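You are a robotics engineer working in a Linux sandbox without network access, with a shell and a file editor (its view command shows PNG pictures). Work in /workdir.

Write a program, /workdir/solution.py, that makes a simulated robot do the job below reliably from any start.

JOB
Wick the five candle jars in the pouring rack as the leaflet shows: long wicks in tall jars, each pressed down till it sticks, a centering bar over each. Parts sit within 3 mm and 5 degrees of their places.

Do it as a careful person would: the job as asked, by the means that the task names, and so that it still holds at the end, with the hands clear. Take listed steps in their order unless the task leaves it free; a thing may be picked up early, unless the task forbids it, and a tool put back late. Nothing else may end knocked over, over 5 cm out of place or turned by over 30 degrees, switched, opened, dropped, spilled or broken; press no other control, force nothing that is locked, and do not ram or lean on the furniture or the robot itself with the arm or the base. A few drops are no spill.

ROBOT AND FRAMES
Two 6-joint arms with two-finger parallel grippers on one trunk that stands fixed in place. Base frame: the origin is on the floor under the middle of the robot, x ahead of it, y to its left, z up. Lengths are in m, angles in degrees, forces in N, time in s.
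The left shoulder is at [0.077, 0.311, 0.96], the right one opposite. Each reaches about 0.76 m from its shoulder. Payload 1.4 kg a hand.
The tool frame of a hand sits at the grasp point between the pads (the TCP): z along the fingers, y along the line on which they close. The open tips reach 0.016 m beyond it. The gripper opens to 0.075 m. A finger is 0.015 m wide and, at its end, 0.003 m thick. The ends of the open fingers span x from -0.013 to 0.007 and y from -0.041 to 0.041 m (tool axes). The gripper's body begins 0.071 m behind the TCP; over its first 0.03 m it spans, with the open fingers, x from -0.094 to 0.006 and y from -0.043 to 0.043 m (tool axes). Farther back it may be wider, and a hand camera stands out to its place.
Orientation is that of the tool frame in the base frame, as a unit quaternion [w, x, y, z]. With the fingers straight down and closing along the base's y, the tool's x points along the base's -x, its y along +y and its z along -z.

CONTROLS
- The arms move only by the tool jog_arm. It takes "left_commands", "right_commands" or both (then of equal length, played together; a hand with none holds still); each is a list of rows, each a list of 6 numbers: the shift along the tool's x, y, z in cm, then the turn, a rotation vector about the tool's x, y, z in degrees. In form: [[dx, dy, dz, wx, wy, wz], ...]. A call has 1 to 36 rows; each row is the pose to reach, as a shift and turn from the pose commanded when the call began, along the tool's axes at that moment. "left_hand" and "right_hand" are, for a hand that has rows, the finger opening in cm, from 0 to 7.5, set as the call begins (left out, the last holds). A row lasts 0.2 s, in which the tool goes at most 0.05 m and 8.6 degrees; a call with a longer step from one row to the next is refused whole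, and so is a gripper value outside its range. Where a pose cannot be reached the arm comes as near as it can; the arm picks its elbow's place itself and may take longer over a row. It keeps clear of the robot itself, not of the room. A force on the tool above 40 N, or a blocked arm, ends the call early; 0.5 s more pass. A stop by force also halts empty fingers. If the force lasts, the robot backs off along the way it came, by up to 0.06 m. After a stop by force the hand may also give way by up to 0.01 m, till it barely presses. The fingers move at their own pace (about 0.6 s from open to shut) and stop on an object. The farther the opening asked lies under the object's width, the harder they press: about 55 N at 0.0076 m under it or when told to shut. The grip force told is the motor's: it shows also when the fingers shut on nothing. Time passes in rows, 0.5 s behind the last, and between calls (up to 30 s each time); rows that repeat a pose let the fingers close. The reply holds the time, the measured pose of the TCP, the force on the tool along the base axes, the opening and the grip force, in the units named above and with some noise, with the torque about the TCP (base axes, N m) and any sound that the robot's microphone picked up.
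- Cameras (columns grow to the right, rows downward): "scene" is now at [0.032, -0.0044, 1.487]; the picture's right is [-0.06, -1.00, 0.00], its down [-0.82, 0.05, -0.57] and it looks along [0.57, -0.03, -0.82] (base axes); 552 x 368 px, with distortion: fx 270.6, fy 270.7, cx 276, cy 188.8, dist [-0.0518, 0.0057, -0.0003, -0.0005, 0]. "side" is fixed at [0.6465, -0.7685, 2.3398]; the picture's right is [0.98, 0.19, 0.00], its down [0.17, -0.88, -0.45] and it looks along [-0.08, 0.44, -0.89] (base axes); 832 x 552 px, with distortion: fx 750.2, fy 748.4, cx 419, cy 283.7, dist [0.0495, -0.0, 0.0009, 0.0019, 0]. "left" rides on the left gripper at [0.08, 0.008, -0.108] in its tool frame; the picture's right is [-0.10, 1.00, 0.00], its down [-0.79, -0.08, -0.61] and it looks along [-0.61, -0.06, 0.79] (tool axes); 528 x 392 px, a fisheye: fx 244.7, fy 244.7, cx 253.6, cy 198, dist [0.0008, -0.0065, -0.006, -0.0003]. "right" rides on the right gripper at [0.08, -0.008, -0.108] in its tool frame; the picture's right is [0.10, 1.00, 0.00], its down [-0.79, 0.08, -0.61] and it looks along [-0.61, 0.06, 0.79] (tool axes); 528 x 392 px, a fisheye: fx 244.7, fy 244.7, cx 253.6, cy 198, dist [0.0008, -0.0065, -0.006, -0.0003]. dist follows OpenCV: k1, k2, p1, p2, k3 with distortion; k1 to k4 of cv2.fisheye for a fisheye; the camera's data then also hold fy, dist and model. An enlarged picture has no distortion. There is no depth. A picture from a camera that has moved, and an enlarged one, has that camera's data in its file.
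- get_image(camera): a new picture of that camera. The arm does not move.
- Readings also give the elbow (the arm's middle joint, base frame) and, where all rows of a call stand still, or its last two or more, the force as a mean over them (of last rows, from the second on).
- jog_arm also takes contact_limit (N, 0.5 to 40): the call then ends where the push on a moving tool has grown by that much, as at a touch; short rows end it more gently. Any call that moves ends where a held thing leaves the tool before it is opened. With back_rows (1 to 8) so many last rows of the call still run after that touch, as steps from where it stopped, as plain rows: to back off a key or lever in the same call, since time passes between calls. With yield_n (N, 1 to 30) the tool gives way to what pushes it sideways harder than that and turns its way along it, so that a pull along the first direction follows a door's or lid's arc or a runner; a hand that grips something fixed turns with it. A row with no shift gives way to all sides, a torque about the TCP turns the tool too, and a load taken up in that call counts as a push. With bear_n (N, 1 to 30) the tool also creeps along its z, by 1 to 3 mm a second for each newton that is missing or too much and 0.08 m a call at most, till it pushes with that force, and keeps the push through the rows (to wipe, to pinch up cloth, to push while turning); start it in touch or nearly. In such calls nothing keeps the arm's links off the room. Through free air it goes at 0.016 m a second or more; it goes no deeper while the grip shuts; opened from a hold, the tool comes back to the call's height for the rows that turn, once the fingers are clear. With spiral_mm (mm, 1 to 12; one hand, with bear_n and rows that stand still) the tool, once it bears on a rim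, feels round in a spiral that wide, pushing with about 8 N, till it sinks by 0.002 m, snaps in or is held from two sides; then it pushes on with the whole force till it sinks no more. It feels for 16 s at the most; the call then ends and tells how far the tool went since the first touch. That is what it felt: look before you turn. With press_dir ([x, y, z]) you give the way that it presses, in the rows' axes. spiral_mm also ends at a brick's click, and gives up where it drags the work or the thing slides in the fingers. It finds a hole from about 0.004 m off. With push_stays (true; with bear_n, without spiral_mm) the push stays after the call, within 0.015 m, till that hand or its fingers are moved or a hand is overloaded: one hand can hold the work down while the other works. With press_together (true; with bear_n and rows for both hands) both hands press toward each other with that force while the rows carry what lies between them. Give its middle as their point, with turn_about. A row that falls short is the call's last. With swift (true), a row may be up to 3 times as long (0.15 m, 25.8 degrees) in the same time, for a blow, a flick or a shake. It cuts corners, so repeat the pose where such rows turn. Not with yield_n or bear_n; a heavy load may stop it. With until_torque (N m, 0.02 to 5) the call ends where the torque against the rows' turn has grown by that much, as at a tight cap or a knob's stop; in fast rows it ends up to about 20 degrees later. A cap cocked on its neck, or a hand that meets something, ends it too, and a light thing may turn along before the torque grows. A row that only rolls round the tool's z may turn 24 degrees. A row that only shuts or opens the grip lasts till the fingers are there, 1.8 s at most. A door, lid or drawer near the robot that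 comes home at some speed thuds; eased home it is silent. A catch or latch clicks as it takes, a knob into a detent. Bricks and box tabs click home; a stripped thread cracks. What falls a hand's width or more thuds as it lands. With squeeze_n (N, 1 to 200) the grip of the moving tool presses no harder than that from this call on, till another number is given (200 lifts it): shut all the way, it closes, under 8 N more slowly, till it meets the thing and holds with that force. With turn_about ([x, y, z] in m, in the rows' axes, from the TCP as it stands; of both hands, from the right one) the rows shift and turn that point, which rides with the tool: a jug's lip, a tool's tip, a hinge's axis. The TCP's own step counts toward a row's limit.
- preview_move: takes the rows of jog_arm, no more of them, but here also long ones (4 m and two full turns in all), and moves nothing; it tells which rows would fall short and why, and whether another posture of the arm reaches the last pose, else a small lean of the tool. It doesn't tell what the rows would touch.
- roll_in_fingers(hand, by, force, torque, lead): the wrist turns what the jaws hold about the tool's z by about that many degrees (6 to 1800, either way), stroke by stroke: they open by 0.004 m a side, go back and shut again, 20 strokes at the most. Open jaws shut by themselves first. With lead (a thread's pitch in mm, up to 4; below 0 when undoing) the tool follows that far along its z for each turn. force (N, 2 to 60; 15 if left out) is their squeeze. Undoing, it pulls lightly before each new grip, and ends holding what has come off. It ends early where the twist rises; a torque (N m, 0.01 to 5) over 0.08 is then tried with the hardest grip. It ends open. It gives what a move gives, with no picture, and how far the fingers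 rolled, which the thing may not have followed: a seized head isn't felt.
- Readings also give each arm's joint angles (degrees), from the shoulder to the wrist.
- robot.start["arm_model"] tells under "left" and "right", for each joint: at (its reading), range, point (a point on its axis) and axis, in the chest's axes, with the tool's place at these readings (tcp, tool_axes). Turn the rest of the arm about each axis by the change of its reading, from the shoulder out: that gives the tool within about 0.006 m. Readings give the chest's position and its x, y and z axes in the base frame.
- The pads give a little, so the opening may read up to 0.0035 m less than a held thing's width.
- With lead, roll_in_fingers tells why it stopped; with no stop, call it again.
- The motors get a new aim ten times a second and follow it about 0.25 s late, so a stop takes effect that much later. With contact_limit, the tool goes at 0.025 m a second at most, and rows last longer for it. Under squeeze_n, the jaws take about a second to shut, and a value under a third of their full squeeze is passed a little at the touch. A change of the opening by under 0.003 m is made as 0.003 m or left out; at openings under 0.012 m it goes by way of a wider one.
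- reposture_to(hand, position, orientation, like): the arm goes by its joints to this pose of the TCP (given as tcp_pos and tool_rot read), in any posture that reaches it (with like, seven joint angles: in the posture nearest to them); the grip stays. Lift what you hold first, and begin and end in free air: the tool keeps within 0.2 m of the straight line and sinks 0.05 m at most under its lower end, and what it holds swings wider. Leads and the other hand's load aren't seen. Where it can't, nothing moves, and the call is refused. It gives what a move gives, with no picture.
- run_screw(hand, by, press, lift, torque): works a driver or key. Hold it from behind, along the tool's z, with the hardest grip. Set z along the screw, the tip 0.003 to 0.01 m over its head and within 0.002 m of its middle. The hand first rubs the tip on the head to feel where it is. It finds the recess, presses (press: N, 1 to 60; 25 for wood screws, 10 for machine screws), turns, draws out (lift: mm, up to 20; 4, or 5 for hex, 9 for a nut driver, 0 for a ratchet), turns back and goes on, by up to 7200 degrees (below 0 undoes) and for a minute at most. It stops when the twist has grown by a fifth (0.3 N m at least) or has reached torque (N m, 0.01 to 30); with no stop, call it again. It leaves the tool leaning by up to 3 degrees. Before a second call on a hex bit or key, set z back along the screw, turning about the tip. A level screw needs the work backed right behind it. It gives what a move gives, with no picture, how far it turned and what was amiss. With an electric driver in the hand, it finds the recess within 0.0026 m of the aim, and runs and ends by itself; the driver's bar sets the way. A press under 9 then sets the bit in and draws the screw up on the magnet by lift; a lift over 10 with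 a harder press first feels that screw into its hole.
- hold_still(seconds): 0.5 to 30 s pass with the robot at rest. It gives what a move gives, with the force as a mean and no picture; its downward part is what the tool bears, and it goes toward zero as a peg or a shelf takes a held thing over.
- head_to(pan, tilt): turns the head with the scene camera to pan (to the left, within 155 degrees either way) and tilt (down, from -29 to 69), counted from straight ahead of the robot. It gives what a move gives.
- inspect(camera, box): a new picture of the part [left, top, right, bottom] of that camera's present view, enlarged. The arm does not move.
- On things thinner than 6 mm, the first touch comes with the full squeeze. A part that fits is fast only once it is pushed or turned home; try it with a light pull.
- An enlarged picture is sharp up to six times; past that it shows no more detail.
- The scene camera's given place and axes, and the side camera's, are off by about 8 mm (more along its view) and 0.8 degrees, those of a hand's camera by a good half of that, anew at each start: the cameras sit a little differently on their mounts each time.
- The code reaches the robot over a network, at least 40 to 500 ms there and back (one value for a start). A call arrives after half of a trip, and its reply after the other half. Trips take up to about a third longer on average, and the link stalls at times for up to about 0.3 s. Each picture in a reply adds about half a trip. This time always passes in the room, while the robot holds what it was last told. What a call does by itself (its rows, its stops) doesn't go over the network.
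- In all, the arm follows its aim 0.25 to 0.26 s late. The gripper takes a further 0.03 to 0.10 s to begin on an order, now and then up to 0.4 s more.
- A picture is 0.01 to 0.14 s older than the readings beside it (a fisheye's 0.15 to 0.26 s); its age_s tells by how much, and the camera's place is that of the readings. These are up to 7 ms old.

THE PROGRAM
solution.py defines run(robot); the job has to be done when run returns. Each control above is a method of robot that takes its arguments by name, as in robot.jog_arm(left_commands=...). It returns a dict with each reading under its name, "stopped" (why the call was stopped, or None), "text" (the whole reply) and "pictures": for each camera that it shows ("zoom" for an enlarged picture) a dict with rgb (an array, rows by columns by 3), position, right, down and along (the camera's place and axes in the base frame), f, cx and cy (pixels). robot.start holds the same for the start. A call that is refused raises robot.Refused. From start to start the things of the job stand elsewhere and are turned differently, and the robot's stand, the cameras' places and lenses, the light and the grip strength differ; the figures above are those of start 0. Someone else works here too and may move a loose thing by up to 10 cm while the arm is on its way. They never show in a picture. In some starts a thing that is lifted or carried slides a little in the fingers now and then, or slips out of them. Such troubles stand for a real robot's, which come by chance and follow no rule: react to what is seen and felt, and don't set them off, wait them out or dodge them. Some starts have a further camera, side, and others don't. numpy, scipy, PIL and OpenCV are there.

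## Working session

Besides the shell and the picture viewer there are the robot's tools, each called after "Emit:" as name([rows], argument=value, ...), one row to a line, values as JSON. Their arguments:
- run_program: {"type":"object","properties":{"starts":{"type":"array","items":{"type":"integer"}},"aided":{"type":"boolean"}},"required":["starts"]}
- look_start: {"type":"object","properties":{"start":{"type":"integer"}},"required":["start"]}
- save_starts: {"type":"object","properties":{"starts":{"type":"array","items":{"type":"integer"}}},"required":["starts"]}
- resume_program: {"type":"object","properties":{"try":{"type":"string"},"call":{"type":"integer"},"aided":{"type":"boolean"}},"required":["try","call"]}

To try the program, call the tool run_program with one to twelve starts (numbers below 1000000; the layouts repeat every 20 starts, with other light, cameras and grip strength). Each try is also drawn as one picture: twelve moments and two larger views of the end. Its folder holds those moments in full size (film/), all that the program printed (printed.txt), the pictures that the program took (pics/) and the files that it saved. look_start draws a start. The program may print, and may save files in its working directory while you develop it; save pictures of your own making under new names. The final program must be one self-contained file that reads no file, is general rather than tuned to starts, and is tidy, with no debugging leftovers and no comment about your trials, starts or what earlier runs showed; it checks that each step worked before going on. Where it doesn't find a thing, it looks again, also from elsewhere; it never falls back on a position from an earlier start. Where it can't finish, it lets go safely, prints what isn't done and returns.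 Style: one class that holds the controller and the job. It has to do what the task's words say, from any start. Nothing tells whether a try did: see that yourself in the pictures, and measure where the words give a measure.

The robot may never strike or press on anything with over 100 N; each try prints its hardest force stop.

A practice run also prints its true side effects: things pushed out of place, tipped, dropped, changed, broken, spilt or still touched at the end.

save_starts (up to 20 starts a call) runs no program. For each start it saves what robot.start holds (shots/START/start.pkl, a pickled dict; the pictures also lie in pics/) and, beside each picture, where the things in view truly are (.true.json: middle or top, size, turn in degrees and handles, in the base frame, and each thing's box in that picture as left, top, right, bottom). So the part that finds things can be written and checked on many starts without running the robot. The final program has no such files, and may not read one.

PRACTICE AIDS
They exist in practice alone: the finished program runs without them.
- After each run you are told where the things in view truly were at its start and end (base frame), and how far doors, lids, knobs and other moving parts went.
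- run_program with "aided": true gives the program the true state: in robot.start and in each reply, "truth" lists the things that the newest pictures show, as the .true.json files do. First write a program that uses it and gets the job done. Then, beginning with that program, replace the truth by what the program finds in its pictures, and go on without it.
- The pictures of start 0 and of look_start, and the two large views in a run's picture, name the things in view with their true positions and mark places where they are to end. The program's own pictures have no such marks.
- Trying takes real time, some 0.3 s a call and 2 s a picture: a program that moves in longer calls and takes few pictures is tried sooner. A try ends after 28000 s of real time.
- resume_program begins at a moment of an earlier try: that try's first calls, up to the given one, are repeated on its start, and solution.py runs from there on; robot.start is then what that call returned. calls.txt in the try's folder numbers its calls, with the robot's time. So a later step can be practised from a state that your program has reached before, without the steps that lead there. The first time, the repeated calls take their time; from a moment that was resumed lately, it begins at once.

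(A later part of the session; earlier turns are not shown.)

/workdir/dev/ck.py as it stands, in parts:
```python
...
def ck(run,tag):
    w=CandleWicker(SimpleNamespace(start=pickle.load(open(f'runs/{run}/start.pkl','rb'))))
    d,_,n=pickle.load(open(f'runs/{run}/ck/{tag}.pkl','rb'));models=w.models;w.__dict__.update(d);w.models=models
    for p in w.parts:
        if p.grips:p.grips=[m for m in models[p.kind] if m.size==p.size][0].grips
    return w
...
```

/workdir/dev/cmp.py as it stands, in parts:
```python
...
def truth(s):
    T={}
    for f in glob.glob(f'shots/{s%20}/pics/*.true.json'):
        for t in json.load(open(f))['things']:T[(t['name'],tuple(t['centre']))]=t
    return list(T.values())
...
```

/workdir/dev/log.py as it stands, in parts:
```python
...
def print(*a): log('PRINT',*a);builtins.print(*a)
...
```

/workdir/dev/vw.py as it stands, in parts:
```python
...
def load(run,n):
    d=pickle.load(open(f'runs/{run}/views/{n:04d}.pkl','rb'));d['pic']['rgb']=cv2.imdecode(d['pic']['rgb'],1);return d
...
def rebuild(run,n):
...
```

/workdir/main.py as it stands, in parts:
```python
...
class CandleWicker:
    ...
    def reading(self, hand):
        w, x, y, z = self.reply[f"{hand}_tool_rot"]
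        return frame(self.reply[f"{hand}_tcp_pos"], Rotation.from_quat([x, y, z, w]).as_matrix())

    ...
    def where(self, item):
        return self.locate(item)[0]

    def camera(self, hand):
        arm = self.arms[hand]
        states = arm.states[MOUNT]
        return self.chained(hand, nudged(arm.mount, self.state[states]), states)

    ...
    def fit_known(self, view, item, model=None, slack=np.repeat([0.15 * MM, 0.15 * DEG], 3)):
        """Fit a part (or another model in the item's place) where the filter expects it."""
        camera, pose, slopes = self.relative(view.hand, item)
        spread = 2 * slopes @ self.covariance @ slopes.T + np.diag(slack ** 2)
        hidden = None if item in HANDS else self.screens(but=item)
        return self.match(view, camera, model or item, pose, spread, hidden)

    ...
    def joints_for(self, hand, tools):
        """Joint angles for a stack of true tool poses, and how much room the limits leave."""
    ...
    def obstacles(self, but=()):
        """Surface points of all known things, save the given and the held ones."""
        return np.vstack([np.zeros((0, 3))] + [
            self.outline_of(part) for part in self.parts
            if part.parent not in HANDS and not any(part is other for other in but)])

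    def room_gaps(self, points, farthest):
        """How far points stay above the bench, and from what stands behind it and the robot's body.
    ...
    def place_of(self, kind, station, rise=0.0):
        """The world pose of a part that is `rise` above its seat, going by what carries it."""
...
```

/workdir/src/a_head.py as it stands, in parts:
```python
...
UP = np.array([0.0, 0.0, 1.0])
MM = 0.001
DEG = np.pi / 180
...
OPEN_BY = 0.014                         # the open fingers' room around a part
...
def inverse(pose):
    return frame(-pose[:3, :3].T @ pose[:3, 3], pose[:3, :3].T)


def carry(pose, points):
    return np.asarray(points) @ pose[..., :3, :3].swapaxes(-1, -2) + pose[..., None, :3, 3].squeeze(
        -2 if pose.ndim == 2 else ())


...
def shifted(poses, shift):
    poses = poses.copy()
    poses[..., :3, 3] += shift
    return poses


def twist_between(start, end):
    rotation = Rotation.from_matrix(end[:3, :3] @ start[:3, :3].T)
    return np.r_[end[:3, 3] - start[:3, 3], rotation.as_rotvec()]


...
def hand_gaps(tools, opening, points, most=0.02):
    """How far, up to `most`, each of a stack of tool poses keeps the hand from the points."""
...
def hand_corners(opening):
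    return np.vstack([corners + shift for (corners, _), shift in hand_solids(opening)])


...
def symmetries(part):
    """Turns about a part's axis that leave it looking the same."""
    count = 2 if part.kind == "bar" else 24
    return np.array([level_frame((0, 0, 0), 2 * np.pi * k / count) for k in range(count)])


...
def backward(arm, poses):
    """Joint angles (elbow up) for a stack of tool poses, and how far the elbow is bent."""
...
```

```bash
cd /workdir && export OMP_NUM_THREADS=1 && n=$(grep -n FAILURE runs/017_start50/out.txt | head -1 | cut -d: -f1); sed -n "$((n+1)),$((n+130))p" runs/017_start50/out.txt | grep -v "jog\|err (" | cut -c1-190 | head -70; python dev/vw.py 017_start50 198 199 200 201 202 203; echo =====; grep -E "^(FILL|FAILURE|PRINT|END|CRASH|  PLAN|  LOSE|  VERIFY|  FORGET|    ENTER)" runs/017_start92/out.txt | cut -c1-190 | sed -n 1,45p
```

```text
PRINT the short jar is not as it should be
CHECKPOINT 718 call 718
  EMPTY_HAND right [2496s t1239]
  LIFT right [2496s t1239]
    view 199 right f942 grain 0.015 call 720
      bar: True q0.88/s0/v0.87 d (-0.0 -0.0 0.0) (0.0 0.0 0.0) now (441.9 126.9 873.1) t0.4 y179.2
  PUT_DOWN right (320.9 -42.4 750.0) t0.0 y0.0 [2502s t1243]
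  BRING bar rise 123.1 0.0200 [2502s t1243]
  TRAVEL right (320.9 -49.6 789.0) head90 lean-29 side-0 [2502s t1243]
    view 200 right f942 grain 0.011 call 723
      bar: True q0.87/s1/v0.87 d (-0.0 0.0 0.0) (-0.2 0.0 0.1) now (322.4 -42.2 772.1) t0.5 y-179.9
  SINK bar rise 20.0 0.0080 0.0060 0.0020 [2511s t1250]
  -> sink True risen 6.1
  SINK bar rise 4.7 -0.0150 0.0040 [2517s t1255]
  -> sink False risen -2.3
    slid 1.3
  RELEASE right [2532s t1260]
  BACK_OFF right [2539s t1263]
    view 201 right f1011 grain 0.010 call 736
      bar: True q0.86/s1/v1.00 d (-0.4 0.1 1.0) (0.1 -0.2 -0.5) now (320.6 -41.8 750.0) t0.4 y179.3
  BACK_OFF right [2542s t1264]
CHECK_STATION 4 [2543s t1266]
  CONFIRM  1 [2543s t1266]
  TRAVEL left (405.5 171.7 957.3) head-60 lean-20 side0 [2543s t1266]
    view 202 left f794 grain 0.021 call 739
  look_over left (439.6 128.3 763.1) 
      rack: True q0.75/s4/v0.21 q0.76/s1/v0.21 d (-0.2 -0.3 0.0) (0.0 -0.0 0.0) now (437.7 -28.5 749.7) t0.1 y89.5
      short jar: True q0.76/s11/v0.81 d (-0.3 0.2 -0.2) (0.0 -0.1 0.0) now (439.0 128.0 757.6) t0.1 y74.3
      short wick: True q0.84/s2/v0.59 d (-0.1 -0.1 0.0) (-0.1 0.1 -0.0) now (439.0 128.1 762.9) t0.2 y149.4
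  -> confirm [ True  True  True]
  SITS short jar 4 True [0.42 0.16]
  SITS short wick 4 True [0.93 0.28]
  SITS short jar 4 True [0.42 0.16]
  SITS short wick 4 True [0.93 0.28]
  -> check_station True
FILL bar 4 [2548s t1270]
  PLAN left bar at (320.5 -41.9 750.0) t0.0 y179.4 cost 0.4 width 66 tool (320.6 -39.9 769.0) head-91 lean0 side0  1s
  PICK  [2549s t1270]
  TRAVEL left (320.5 -39.9 814.0) head-91 lean0 side0 [2549s t1270]
  PARK right [2550s t1270]
    view 203 left f1168 grain 0.016 call 743
      bar: True q0.91/s4/v1.00 d (0.6 -0.1 0.1) (-0.0 0.0 0.1) now (321.2 -42.0 750.1) t0.0 y179.5
    view 204 left f1075 grain 0.020 call 746
      bar: True q0.92/s1/v1.00 d (0.0 0.0 0.0) (-0.0 0.0 0.0) now (321.2 -42.0 750.1) t0.0 y179.5
    view 205 left f989 grain 0.020 call 748
      bar: True q0.92/s2/v1.00 d (0.1 0.0 -0.0) (-0.0 0.0 0.0) now (321.4 -42.0 750.1) t0.0 y179.5
  -> pick True
  INSERT left 4 [2568s t1290]
  LIFT left [2568s t1290]
    view 206 left f990 grain 0.022 call 754
      bar: True q0.92/s0/v0.82 d (0.2 0.1 -0.2) (-0.5 0.0 -0.2) now (318.6 -39.7 770.0) t0.5 y179.4
  BRING bar rise -50.5 0.0500 [2572s t1292]
  TRAVEL left (438.9 130.3 869.9) head-90 lean1 side0 [2572s t1292]
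    view 207 left f928 grain 0.023 call 758
      short jar: True q0.86/s5/v0.87 d (-0.1 0.2 0.0) (0.1 0.0 0.0) now (438.9 128.1 757.6) t0.1 y74.3
      short wick: True q0.88/s3/v0.92 d (-0.1 -0.1 0.0) (-0.1 0.1 0.0) now (438.9 128.2 762.9) t0.1 y149.5
      bar: True q0.93/s1/v0.82 d (0.0 0.0 0.1) (-0.3 -0.1 0.1) now (439.2 124.2 858.3) t1.0 y179.5
  POST_WATCH bar rise 50.0 0.0320 [2581s t1299]
    view 208 right f1089 grain 0.016 call 760
      short jar: True q0.75/s3/v0.81 d (-0.0 0.1 0.0) (0.1 0.0 0.0) now (438.8 128.3 757.6) t0.1 y74.3
      short wick: True q0.73/s0/v0.35 d (-0.0 0.0 0.0) (0.0 0.0 0.0) now (438.8 128.3 762.9) t0.2 y149.5
      bar: True q0.67/s2/v0.34 q0.65/s0/v0.38 d (-0.1 -0.1 -0.4) (0.3 0.1 -0.2) now (440.7 125.0 857.5) t0.8 y179.4
    view 209 left f928 grain 0.022 call 761
      short jar: True q0.85/s3/v0.86 d (-0.0 0.0 0.0) (0.0 0.0 -0.0) now (438.8 128.3 757.6) t0.1 y74.3
      short wick: True q0.89/s2/v0.92 d (0.0 -0.1 0.0) (-0.1 0.0 0.0) now (438.8 128.3 762.9) t0.1 y149.5
      bar: True q0.93/s1/v0.82 d (0.0 0.0 0.0) (-0.1 -0.0 0.0) now (439.0 124.4 857.5) t0.8 y179.3
  SEAT_PART bar rise 50.0 4 0.0320 0 [2593s t1305]
  SINK bar rise 50.0 0.0390 0.0100 0.0015 [2593s t1305]
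  -> sink True risen 38.5
    view 210 right f1202 grain 0.015 call 766
=====
    ENTER bar 0.86 (278.9 -294.5 750.0) t0.0 y57.3
    ENTER bar 0.85 (350.2 -242.9 750.0) t0.0 y116.5
    ENTER bar 0.80 (378.6 -326.0 750.1) t0.0 y70.8
    ENTER bar 0.84 (467.2 -287.2 749.9) t0.0 y79.6
    ENTER tall wick 0.76 (302.7 -51.7 749.9) t0.0 y131.4
    ENTER short wick 0.65 (229.9 -22.2 734.1) t8.4 y-169.6
    ENTER short wick 0.62 (303.1 56.9 750.1) t0.0 y-163.3
  LOSE short wick [435s t188]
  FORGET short wick [435s t188]
    ENTER short wick 0.85 (303.8 166.2 749.7) t0.5 y-88.6
    ENTER bar 0.81 (407.9 107.4 750.2) t0.0 y30.3
    ENTER tall jar 0.83 (321.8 274.1 750.2) t0.3 y118.2
    ENTER short wick 0.67 (231.3 56.7 740.7) t8.7 y-143.0
    ENTER short wick 0.85 (303.4 111.9 750.2) t0.1 y73.0
    ENTER short jar 0.82 (478.0 317.1 750.1) t0.2 y146.9
    ENTER short jar 0.76 (416.6 417.7 746.2) t14.1 y-90.8
    ENTER tall jar 0.72 (520.0 438.5 738.7) t0.6 y-9.6
    ENTER short jar 0.74 (218.4 295.5 750.6) t25.3 y-0.5
  VERIFY short wick [713s t236]
  VERIFY short wick [723s t257]
  FORGET short wick [732s t262]
    ENTER tall wick 0.83 (302.5 2.4 750.0) t0.0 y167.8
FILL jar 0 [780s t272]
  PLAN left short jar at (417.1 418.0 745.1) t14.3 y-90.8 cost 2.1 width 50 tool (417.3 422.4 785.3) head89 lean-31 side0  1s
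PRINT the short jar is in place at ring 1
FILL jar 2 [913s t359]
  PLAN left short jar at (478.0 317.2 750.2) t0.2 y146.9 cost 0.9 width 50 tool (478.6 318.6 789.6) head-108 lean30 side-0  1s
PRINT the short jar is in place at ring 3
FILL jar 4 [1023s t423]
  PLAN left short jar at (218.7 295.8 750.4) t25.3 y-0.5 cost 2.3 width 50 tool (202.1 296.3 786.4) head42 lean30 side-18  0s
FAILURE ('jar', 4) RuntimeError("the left hand doesn't get to its place") align:1185 < pick:1888 < fill:2158 < work:2255
PRINT the left hand doesn't get to its place
FILL jar 4 [1047s t451]
  PLAN left short jar at (218.4 295.5 751.5) t25.1 y-0.5 cost 3.4 width 50 tool (201.2 295.6 787.2) head-14 lean16 side7  0s
PRINT the short jar is in place at ring 5
FILL jar 1 [1152s t511]
  PLAN left tall jar at (321.6 274.5 750.1) t0.2 y118.2 cost 1.0 width 50 tool (318.0 278.5 803.1) head-47 lean-35 side-0  0s
PRINT the tall jar is in place at ring 2
FILL jar 3 [1257s t579]
  PLAN left tall jar at (520.2 438.5 738.5) t0.6 y-9.6 cost 0.1 width 50 tool (520.9 435.2 794.9) head110 lean5 side-0  0s
PRINT the tall jar is in place at ring 4
FILL wick 0 [1378s t644]
  PLAN right short wick at (303.3 112.6 750.5) t0.1 y73.0 cost 0.2 width 3 tool (306.0 111.7 819.1) head163 lean10 side-0  1s
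PRINT the short wick is in place at ring 1
FILL wick 2 [1544s t743]
```

View /workdir/v/a.png

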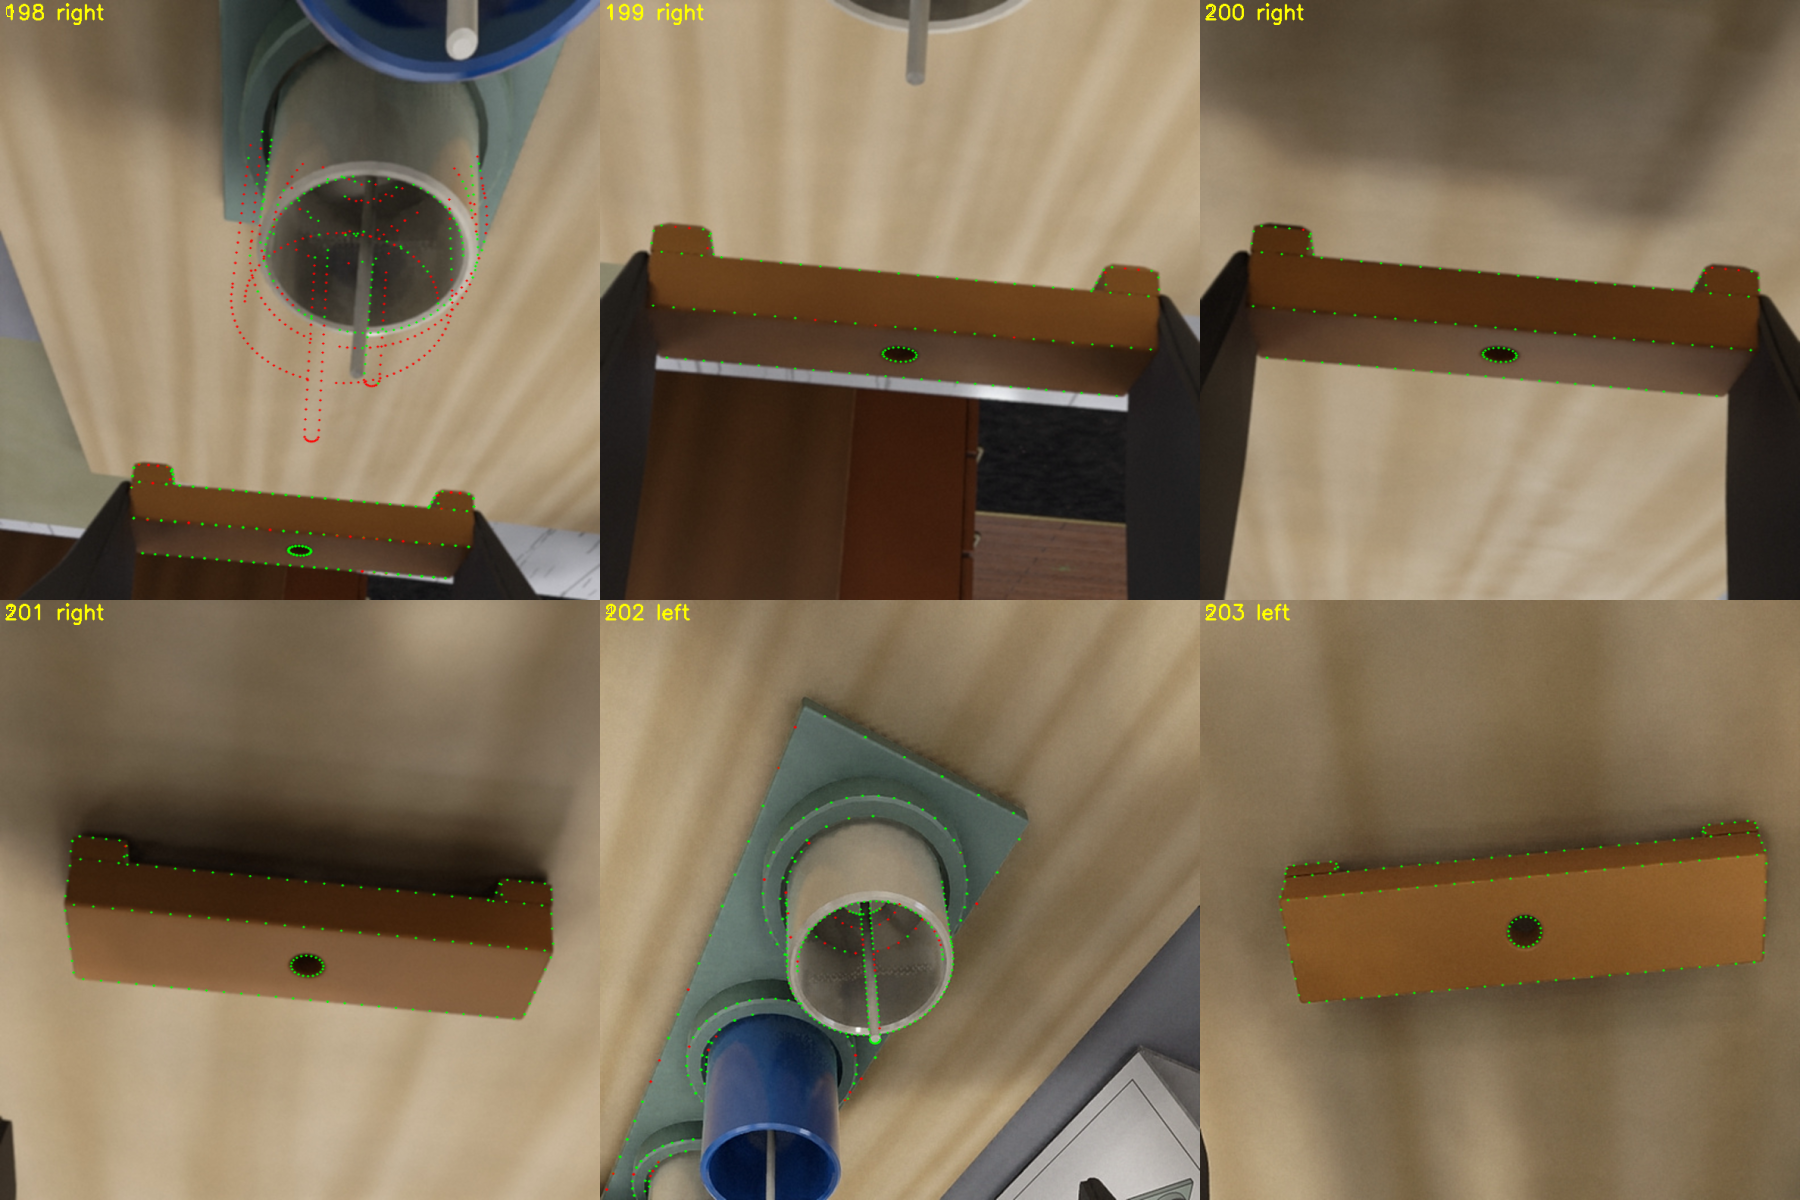

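```bash
cd /workdir && export OMP_NUM_THREADS=1 && cat > dev/t22.py <<'E'
import sys;sys.path[:0]=['dev','.']
from vw import *
np.set_printoptions(precision=1,suppress=True,linewidth=200)
w,v,d=rebuild('017_start50',198)
print({k:(x if np.size(x)<5 else '') for k,x in d['pic'].items() if k!='rgb'})
for p in w.parts:
    if p.kind in('jar',) and abs(w.where(p)[1,3]-.128)<.1 or p.kind=='rack':
        best=None
        for k in range(4):
            f=w.fit_known(v,p,slack=np.array([8*MM]*3+[2*DEG]*3))
            if f and (best is None or f.quality>best.quality):best=f
        if best:print(p.name,w.where(p)[:3,3]*1000,best.quality,best.share,twist_between(w.where(p),best.pose)/np.repeat([MM,DEG],3))
print('joints',backward(w.arms['right'],w.arms['right'].reading[None])[0]/DEG, w.arms['right'].limits.T/DEG)
print('cam',w.camera('right')[0][:3,3])
s=w.state[w.arms['right'].states];print(s[:10]/DEG, np.sqrt(np.diag(w.covariance))[w.arms['right'].states][:10]/DEG)
for n in (197,199,200):
    w,v,d=rebuild('017_start50',n);print(n,backward(w.arms['right'],w.arms['right'].reading[None])[0]/DEG)
E
python dev/t22.py; sed -n 715,721p runs/017_start50/calls.txt | cut -c1-200; ls runs/017_start50
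```

```text
{'position': array([0.4, 0. , 0.9]), 'right': array([-1. , -0.1, -0.1]), 'down': array([-0.1,  0.3,  0.9]), 'along': array([-0. ,  1. , -0.3]), 'f': 633.5, 'cx': 260.9, 'cy': 506.6, 'age_s': 0.159}
rack [437.8 -28.2 749.7] 0.43531987 0.033873343151693665 [-6.5 -1.4 -7.1 -1.  -1.4  0.5]
short jar [439.5 128.1 757.8] 0.7134242 0.6687116564417178 [ -9.2  -8.  -12.3  -2.    1.9   0. ]
tall jar [438.3  50.2 757.9] 0.945082 0.10101010101010101 [-2.4 -9.1 -6.2  0.2 -3.5  1. ]
joints [[ 45.6  55.7  46.7  48.2  68.8 -39.8]] [[-148.  -88.    2.  -88.    2. -118.]
 [ 173.  118.  175.   88.  178.  118.]]
cam [ 0.4 -0.   0.9]
[-0.  -0.2  0.6  5.5  1.3  0.1  1.8 -0.2  5.6  6.4] [0.4 0.1 0.1 0.1 0.  0.1 0.2 0.5 0.6 0.9]
197 [[-11.5  31.6 110.4   8.   71.1 -34. ]]
199 [[ 45.5  56.2  40.4  54.3  68.8 -39.9]]
200 [[ 39.5  20.  127.6   5.9  66.4 -46.8]]
715 1231.9 s jog_arm
716 1237.0 s jog_arm
717 1238.8 s jog_arm
718 1239.3 s inspect
719 1243.2 s jog_arm
720 1243.6 s inspect
721 1248.0 s jog_arm
calls.txt
ck
film
film.png
out.txt
pics
printed.txt
solution.py
start.pkl
truth.pkl
views
```

```bash
cd /workdir && ls runs/017_start50/pics | wc -l; ls runs/017_start50/pics | sed -n '1,6p;195,206p'; ls runs/017_start50/film; tail -40 runs/017_start50/printed.txt | cut -c1-200; grep -n "view 199" -B6 -A12 runs/017_start50/out.txt | cut -c1-200
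```

```text
488
000_left.json
000_left.png
000_right.json
000_right.png
000_scene.json
000_scene.png
279_zoom.json
279_zoom.png
283_zoom.json
283_zoom.png
290_zoom.json
290_zoom.png
292_zoom.json
292_zoom.png
293_zoom.json
293_zoom.png
295_zoom.json
295_zoom.png
00_0s.png
01_45s.png
02_85s.png
03_179s.png
04_273s.png
05_381s.png
06_526s.png
07_720s.png
08_938s.png
09_1155s.png
10_1352s.png
11_1538s.png
the short jar is in place at ring 1
the short jar is in place at ring 3
the short jar is in place at ring 5
the tall jar is in place at ring 2
the tall jar is in place at ring 4
the short wick is in place at ring 1
the short wick is in place at ring 3
the short wick is in place at ring 5
the tall wick is in place at ring 2
the tall wick is in place at ring 4
the bar is in place at ring 1
the bar is in place at ring 3
the short jar is not as it should be
the bar is in place at ring 5
the bar is in place at ring 2
the bar is in place at ring 4
All five jars are wicked and have their bars.
1803-PRINT the short jar is not as it should be
1804-CHECKPOINT 718 call 718
1805-  EMPTY_HAND right [2496s t1239]
1806-  LIFT right [2496s t1239]
1807-    jog right n4  t1243 at (442.0 120.5 894.4) lag (-0.2 -0.9 -0.1) (-0.2 -0.0 -0.0) F (5.6 6.1 1.7) w 0.0651 
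1808-      err (-0.3 -0.9 0.0) (-0.2 -0.0 -0.0) push trim (0.0 0.0 0.0)
1809:    view 199 right f942 grain 0.015 call 720
1810-      bar: True q0.88/s0/v0.87 d (-0.0 -0.0 0.0) (0.0 0.0 0.0) now (441.9 126.9 873.1) t0.4 y179.2
1811-  PUT_DOWN right (320.9 -42.4 750.0) t0.0 y0.0 [2502s t1243]
1812-  BRING bar rise 123.1 0.0200 [2502s t1243]
1813-  TRAVEL right (320.9 -49.6 789.0) head90 lean-29 side-0 [2502s t1243]
1814-    jog right n16  t1248 at (321.2 -51.1 893.0) lag (0.4 -1.5 -1.4) (-0.7 0.4 -0.2) F (0.7 1.2 -0.5) w 0.0651 
1815-    jog right n6  t1250 at (322.6 -49.9 791.0) lag (1.7 -0.3 2.1) (-0.3 -0.3 -0.1) F (0.5 -0.2 1.6) w 0.0651 
1816-    view 200 right f942 grain 0.011 call 723
1817-      bar: True q0.87/s1/v0.87 d (-0.0 0.0 0.0) (-0.2 0.0 0.1) now (322.4 -42.2 772.1) t0.5 y-179.9
1818-  SINK bar rise 20.0 0.0080 0.0060 0.0020 [2511s t1250]
1819-    jog right n3  t1252 at (321.1 -49.7 784.4) lag (0.2 -0.1 1.5) (0.1 -0.0 0.2) F (0.0 -0.3 0.4) w 0.0651 
1820-      err (0.2 -0.0 1.5) (0.1 0.0 0.2) push trim (0.0 0.0 0.0)
1821-    jog right n3  t1253 at (320.7 -48.9 778.7) lag (-0.2 0.8 1.8) (0.1 -0.2 0.3) F (0.7 0.1 1.2) w 0.0651 
```

```bash
cd /workdir && export OMP_NUM_THREADS=1 && python - <<'E'
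import pickle
f=open('runs/017_start50/truth.pkl','rb')
while 1:
    try:n,t=pickle.load(f)
    except EOFError:break
    if n in(713,716,717,718,719,720,723,739):
        print(n)
        for x in (t if isinstance(t,list) else t.values()):
            if isinstance(x,dict) and ('bar' in x.get('name','') or 'jar' in x.get('name','')):print('   ',{k:v for k,v in x.items() if k in('name','middle','turn','top')})
E
```

```text
713
    {'name': 'short candle jar'}
    {'name': 'centering bar'}
    {'name': 'tall candle jar'}
    {'name': 'centering bar'}
    {'name': 'short candle jar'}
    {'name': 'centering bar'}
    {'name': 'tall candle jar'}
    {'name': 'centering bar'}
    {'name': 'short candle jar'}
    {'name': 'centering bar'}
718
    {'name': 'short candle jar'}
    {'name': 'centering bar'}
    {'name': 'tall candle jar'}
    {'name': 'centering bar'}
    {'name': 'short candle jar'}
    {'name': 'centering bar'}
    {'name': 'tall candle jar'}
    {'name': 'centering bar'}
    {'name': 'short candle jar'}
    {'name': 'centering bar'}
720
    {'name': 'short candle jar'}
    {'name': 'centering bar'}
    {'name': 'tall candle jar'}
    {'name': 'centering bar'}
    {'name': 'short candle jar'}
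    {'name': 'centering bar'}
    {'name': 'tall candle jar'}
    {'name': 'centering bar'}
    {'name': 'short candle jar'}
    {'name': 'centering bar'}
723
    {'name': 'short candle jar'}
    {'name': 'centering bar'}
    {'name': 'tall candle jar'}
    {'name': 'centering bar'}
    {'name': 'short candle jar'}
    {'name': 'centering bar'}
    {'name': 'tall candle jar'}
    {'name': 'centering bar'}
    {'name': 'short candle jar'}
    {'name': 'centering bar'}
739
    {'name': 'short candle jar'}
    {'name': 'centering bar'}
    {'name': 'tall candle jar'}
    {'name': 'centering bar'}
    {'name': 'short candle jar'}
    {'name': 'centering bar'}
    {'name': 'tall candle jar'}
    {'name': 'centering bar'}
    {'name': 'short candle jar'}
    {'name': 'centering bar'}
```

```bash
cd /workdir && export OMP_NUM_THREADS=1 && python - <<'E'
import pickle
f=open('runs/017_start50/truth.pkl','rb')
first=True
while 1:
    try:n,t=pickle.load(f)
    except EOFError:break
    if n in(713,718,720,723,739):
        print(n)
        for x in t:
            if 'bar' in x.get('name','') or (n==718 and 'jar' in x['name']):
                print('   ',{k:v for k,v in x.items() if k not in('size','box','handles','size_m')})
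E
```

```text
713
    {'name': 'centering bar', 'centre': [0.506, -0.351, 0.778], 'yaw': 116.0, 'tilt': 1, 'foot_top_z': [0.771, 0.785]}
    {'name': 'centering bar', 'centre': [0.46, -0.268, 0.757], 'yaw': -135.0, 'tilt': 0, 'foot_top_z': [0.75, 0.764]}
    {'name': 'centering bar', 'centre': [0.444, -0.187, 0.808], 'yaw': 0.0, 'tilt': 0, 'foot_top_z': [0.801, 0.815]}
    {'name': 'centering bar', 'centre': [0.263, -0.326, 0.756], 'yaw': -163.0, 'tilt': 0, 'foot_top_z': [0.75, 0.763]}
    {'name': 'centering bar', 'centre': [0.444, -0.031, 0.808], 'yaw': 0.0, 'tilt': 0, 'foot_top_z': [0.801, 0.815]}
718
    {'name': 'short candle jar', 'centre': [0.444, -0.187, 0.782], 'yaw': -29.0, 'tilt': 0, 'foot_top_z': [0.758, 0.807]}
    {'name': 'centering bar', 'centre': [0.45, 0.128, 0.865], 'yaw': 180.0, 'tilt': 2, 'foot_top_z': [0.858, 0.873]}
    {'name': 'tall candle jar', 'centre': [0.444, -0.109, 0.791], 'yaw': -88.0, 'tilt': 0, 'foot_top_z': [0.758, 0.824]}
    {'name': 'centering bar', 'centre': [0.46, -0.268, 0.757], 'yaw': -135.0, 'tilt': 0, 'foot_top_z': [0.75, 0.764]}
    {'name': 'short candle jar', 'centre': [0.445, 0.126, 0.782], 'yaw': -29.0, 'tilt': 0, 'foot_top_z': [0.758, 0.807]}
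    {'name': 'centering bar', 'centre': [0.444, -0.187, 0.808], 'yaw': 0.0, 'tilt': 0, 'foot_top_z': [0.801, 0.815]}
    {'name': 'tall candle jar', 'centre': [0.445, 0.048, 0.791], 'yaw': 164.0, 'tilt': 0, 'foot_top_z': [0.758, 0.825]}
    {'name': 'centering bar', 'centre': [0.263, -0.326, 0.756], 'yaw': -163.0, 'tilt': 0, 'foot_top_z': [0.75, 0.763]}
    {'name': 'short candle jar', 'centre': [0.445, -0.031, 0.782], 'yaw': 121.0, 'tilt': 0, 'foot_top_z': [0.758, 0.807]}
    {'name': 'centering bar', 'centre': [0.444, -0.031, 0.808], 'yaw': 0.0, 'tilt': 0, 'foot_top_z': [0.801, 0.815]}
720
    {'name': 'centering bar', 'centre': [0.444, 0.122, 0.879], 'yaw': 180.0, 'tilt': 1, 'foot_top_z': [0.872, 0.886]}
    {'name': 'centering bar', 'centre': [0.46, -0.268, 0.757], 'yaw': -135.0, 'tilt': 0, 'foot_top_z': [0.75, 0.764]}
    {'name': 'centering bar', 'centre': [0.444, -0.187, 0.808], 'yaw': 0.0, 'tilt': 0, 'foot_top_z': [0.801, 0.815]}
    {'name': 'centering bar', 'centre': [0.263, -0.326, 0.756], 'yaw': -163.0, 'tilt': 0, 'foot_top_z': [0.75, 0.763]}
    {'name': 'centering bar', 'centre': [0.444, -0.031, 0.808], 'yaw': 0.0, 'tilt': 0, 'foot_top_z': [0.801, 0.815]}
723
    {'name': 'centering bar', 'centre': [0.331, -0.046, 0.779], 'yaw': -180.0, 'tilt': 1, 'foot_top_z': [0.772, 0.786]}
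    {'name': 'centering bar', 'centre': [0.46, -0.268, 0.757], 'yaw': -135.0, 'tilt': 0, 'foot_top_z': [0.75, 0.764]}
    {'name': 'centering bar', 'centre': [0.444, -0.187, 0.808], 'yaw': 0.0, 'tilt': 0, 'foot_top_z': [0.801, 0.815]}
    {'name': 'centering bar', 'centre': [0.263, -0.326, 0.756], 'yaw': -163.0, 'tilt': 0, 'foot_top_z': [0.75, 0.763]}
    {'name': 'centering bar', 'centre': [0.444, -0.031, 0.808], 'yaw': 0.0, 'tilt': 0, 'foot_top_z': [0.801, 0.815]}
739
    {'name': 'centering bar', 'centre': [0.329, -0.045, 0.756], 'yaw': 180.0, 'tilt': 0, 'foot_top_z': [0.75, 0.763]}
    {'name': 'centering bar', 'centre': [0.46, -0.268, 0.757], 'yaw': -135.0, 'tilt': 0, 'foot_top_z': [0.75, 0.764]}
    {'name': 'centering bar', 'centre': [0.444, -0.187, 0.808], 'yaw': 0.0, 'tilt': 0, 'foot_top_z': [0.801, 0.815]}
    {'name': 'centering bar', 'centre': [0.263, -0.326, 0.756], 'yaw': -163.0, 'tilt': 0, 'foot_top_z': [0.75, 0.763]}
    {'name': 'centering bar', 'centre': [0.444, -0.031, 0.808], 'yaw': 0.0, 'tilt': 0, 'foot_top_z': [0.801, 0.815]}
```

```bash
cd /workdir && export OMP_NUM_THREADS=1 && cat dev/ck.py | head -30; cat > dev/t23.py <<'E'
import sys;sys.path[:0]=['dev','.']
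from ck import *
np.set_printoptions(precision=1,suppress=True,linewidth=200)
w=ck('017_start19',826)
w=w[0] if isinstance(w,tuple) else w
arm=w.arms['right'];part=arm.holding
seat=w.place_of('bar',3)
for s in symmetries(part):
    tool=seat@s@inverse(part.pose)
    j,room=w.joints_for('right',np.array([tool,shifted(tool,UP*.05)]))
    print(j/DEG,room/DEG,hand_gaps(tool[None],arm.held_width+OPEN_BY,w.obstacles(),.016)/MM,[x.min()/MM for x in w.room_gaps(carry(tool[None],hand_corners(.075)),seat[0,3])])
E
python dev/t23.py
```

```text
from vw import *
import glob
def f1(v):return '('+' '.join(f'{x:.1f}' for x in v)+')'
def pstr(T): return f"{f1(T[:3,3]*1000)} t{tilt_of(T)/DEG:.1f} y{yaw_of(T)/DEG:.1f}"
def tstr(T):
    return f"{f1(T[:3,3]*1000)} head{np.arctan2(T[0,1]*-1,T[1,1])/DEG:.0f} lean{np.arcsin(T[2,0])/DEG:.0f} side{np.arcsin(T[2,1])/DEG:.0f}"
def ck(run,tag):
    w=CandleWicker(SimpleNamespace(start=pickle.load(open(f'runs/{run}/start.pkl','rb'))))
    d,_,n=pickle.load(open(f'runs/{run}/ck/{tag}.pkl','rb'));models=w.models;w.__dict__.update(d);w.models=models
    for p in w.parts:
        if p.grips:p.grips=[m for m in models[p.kind] if m.size==p.size][0].grips
    return w
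def show(w,m):print(m.hand,m.part.name,pstr(w.where(m.part)),f'cost {m.cost:.1f} width {m.width*1000:.0f}',tstr(m.tool),'stop '+pstr(m.stop) if m.stop is not None else '')
[[ 26.   59.8  48.2  53.4  66.6 -49.4]
 [ 26.   60.5  35.4  65.5  66.6 -49.4]] [8.2 1.8] [14.8] [np.float64(70.23228441605633), np.float64(50.477937671300595)]
[[ 33.9  70.5  31.8  99.4 110.7 138.6]
 [ 33.9  65.9  31.8 104.  110.7 138.6]] [-22. -22.] [14.7] [np.float64(70.20837613231834), np.float64(43.46773238439794)]
```

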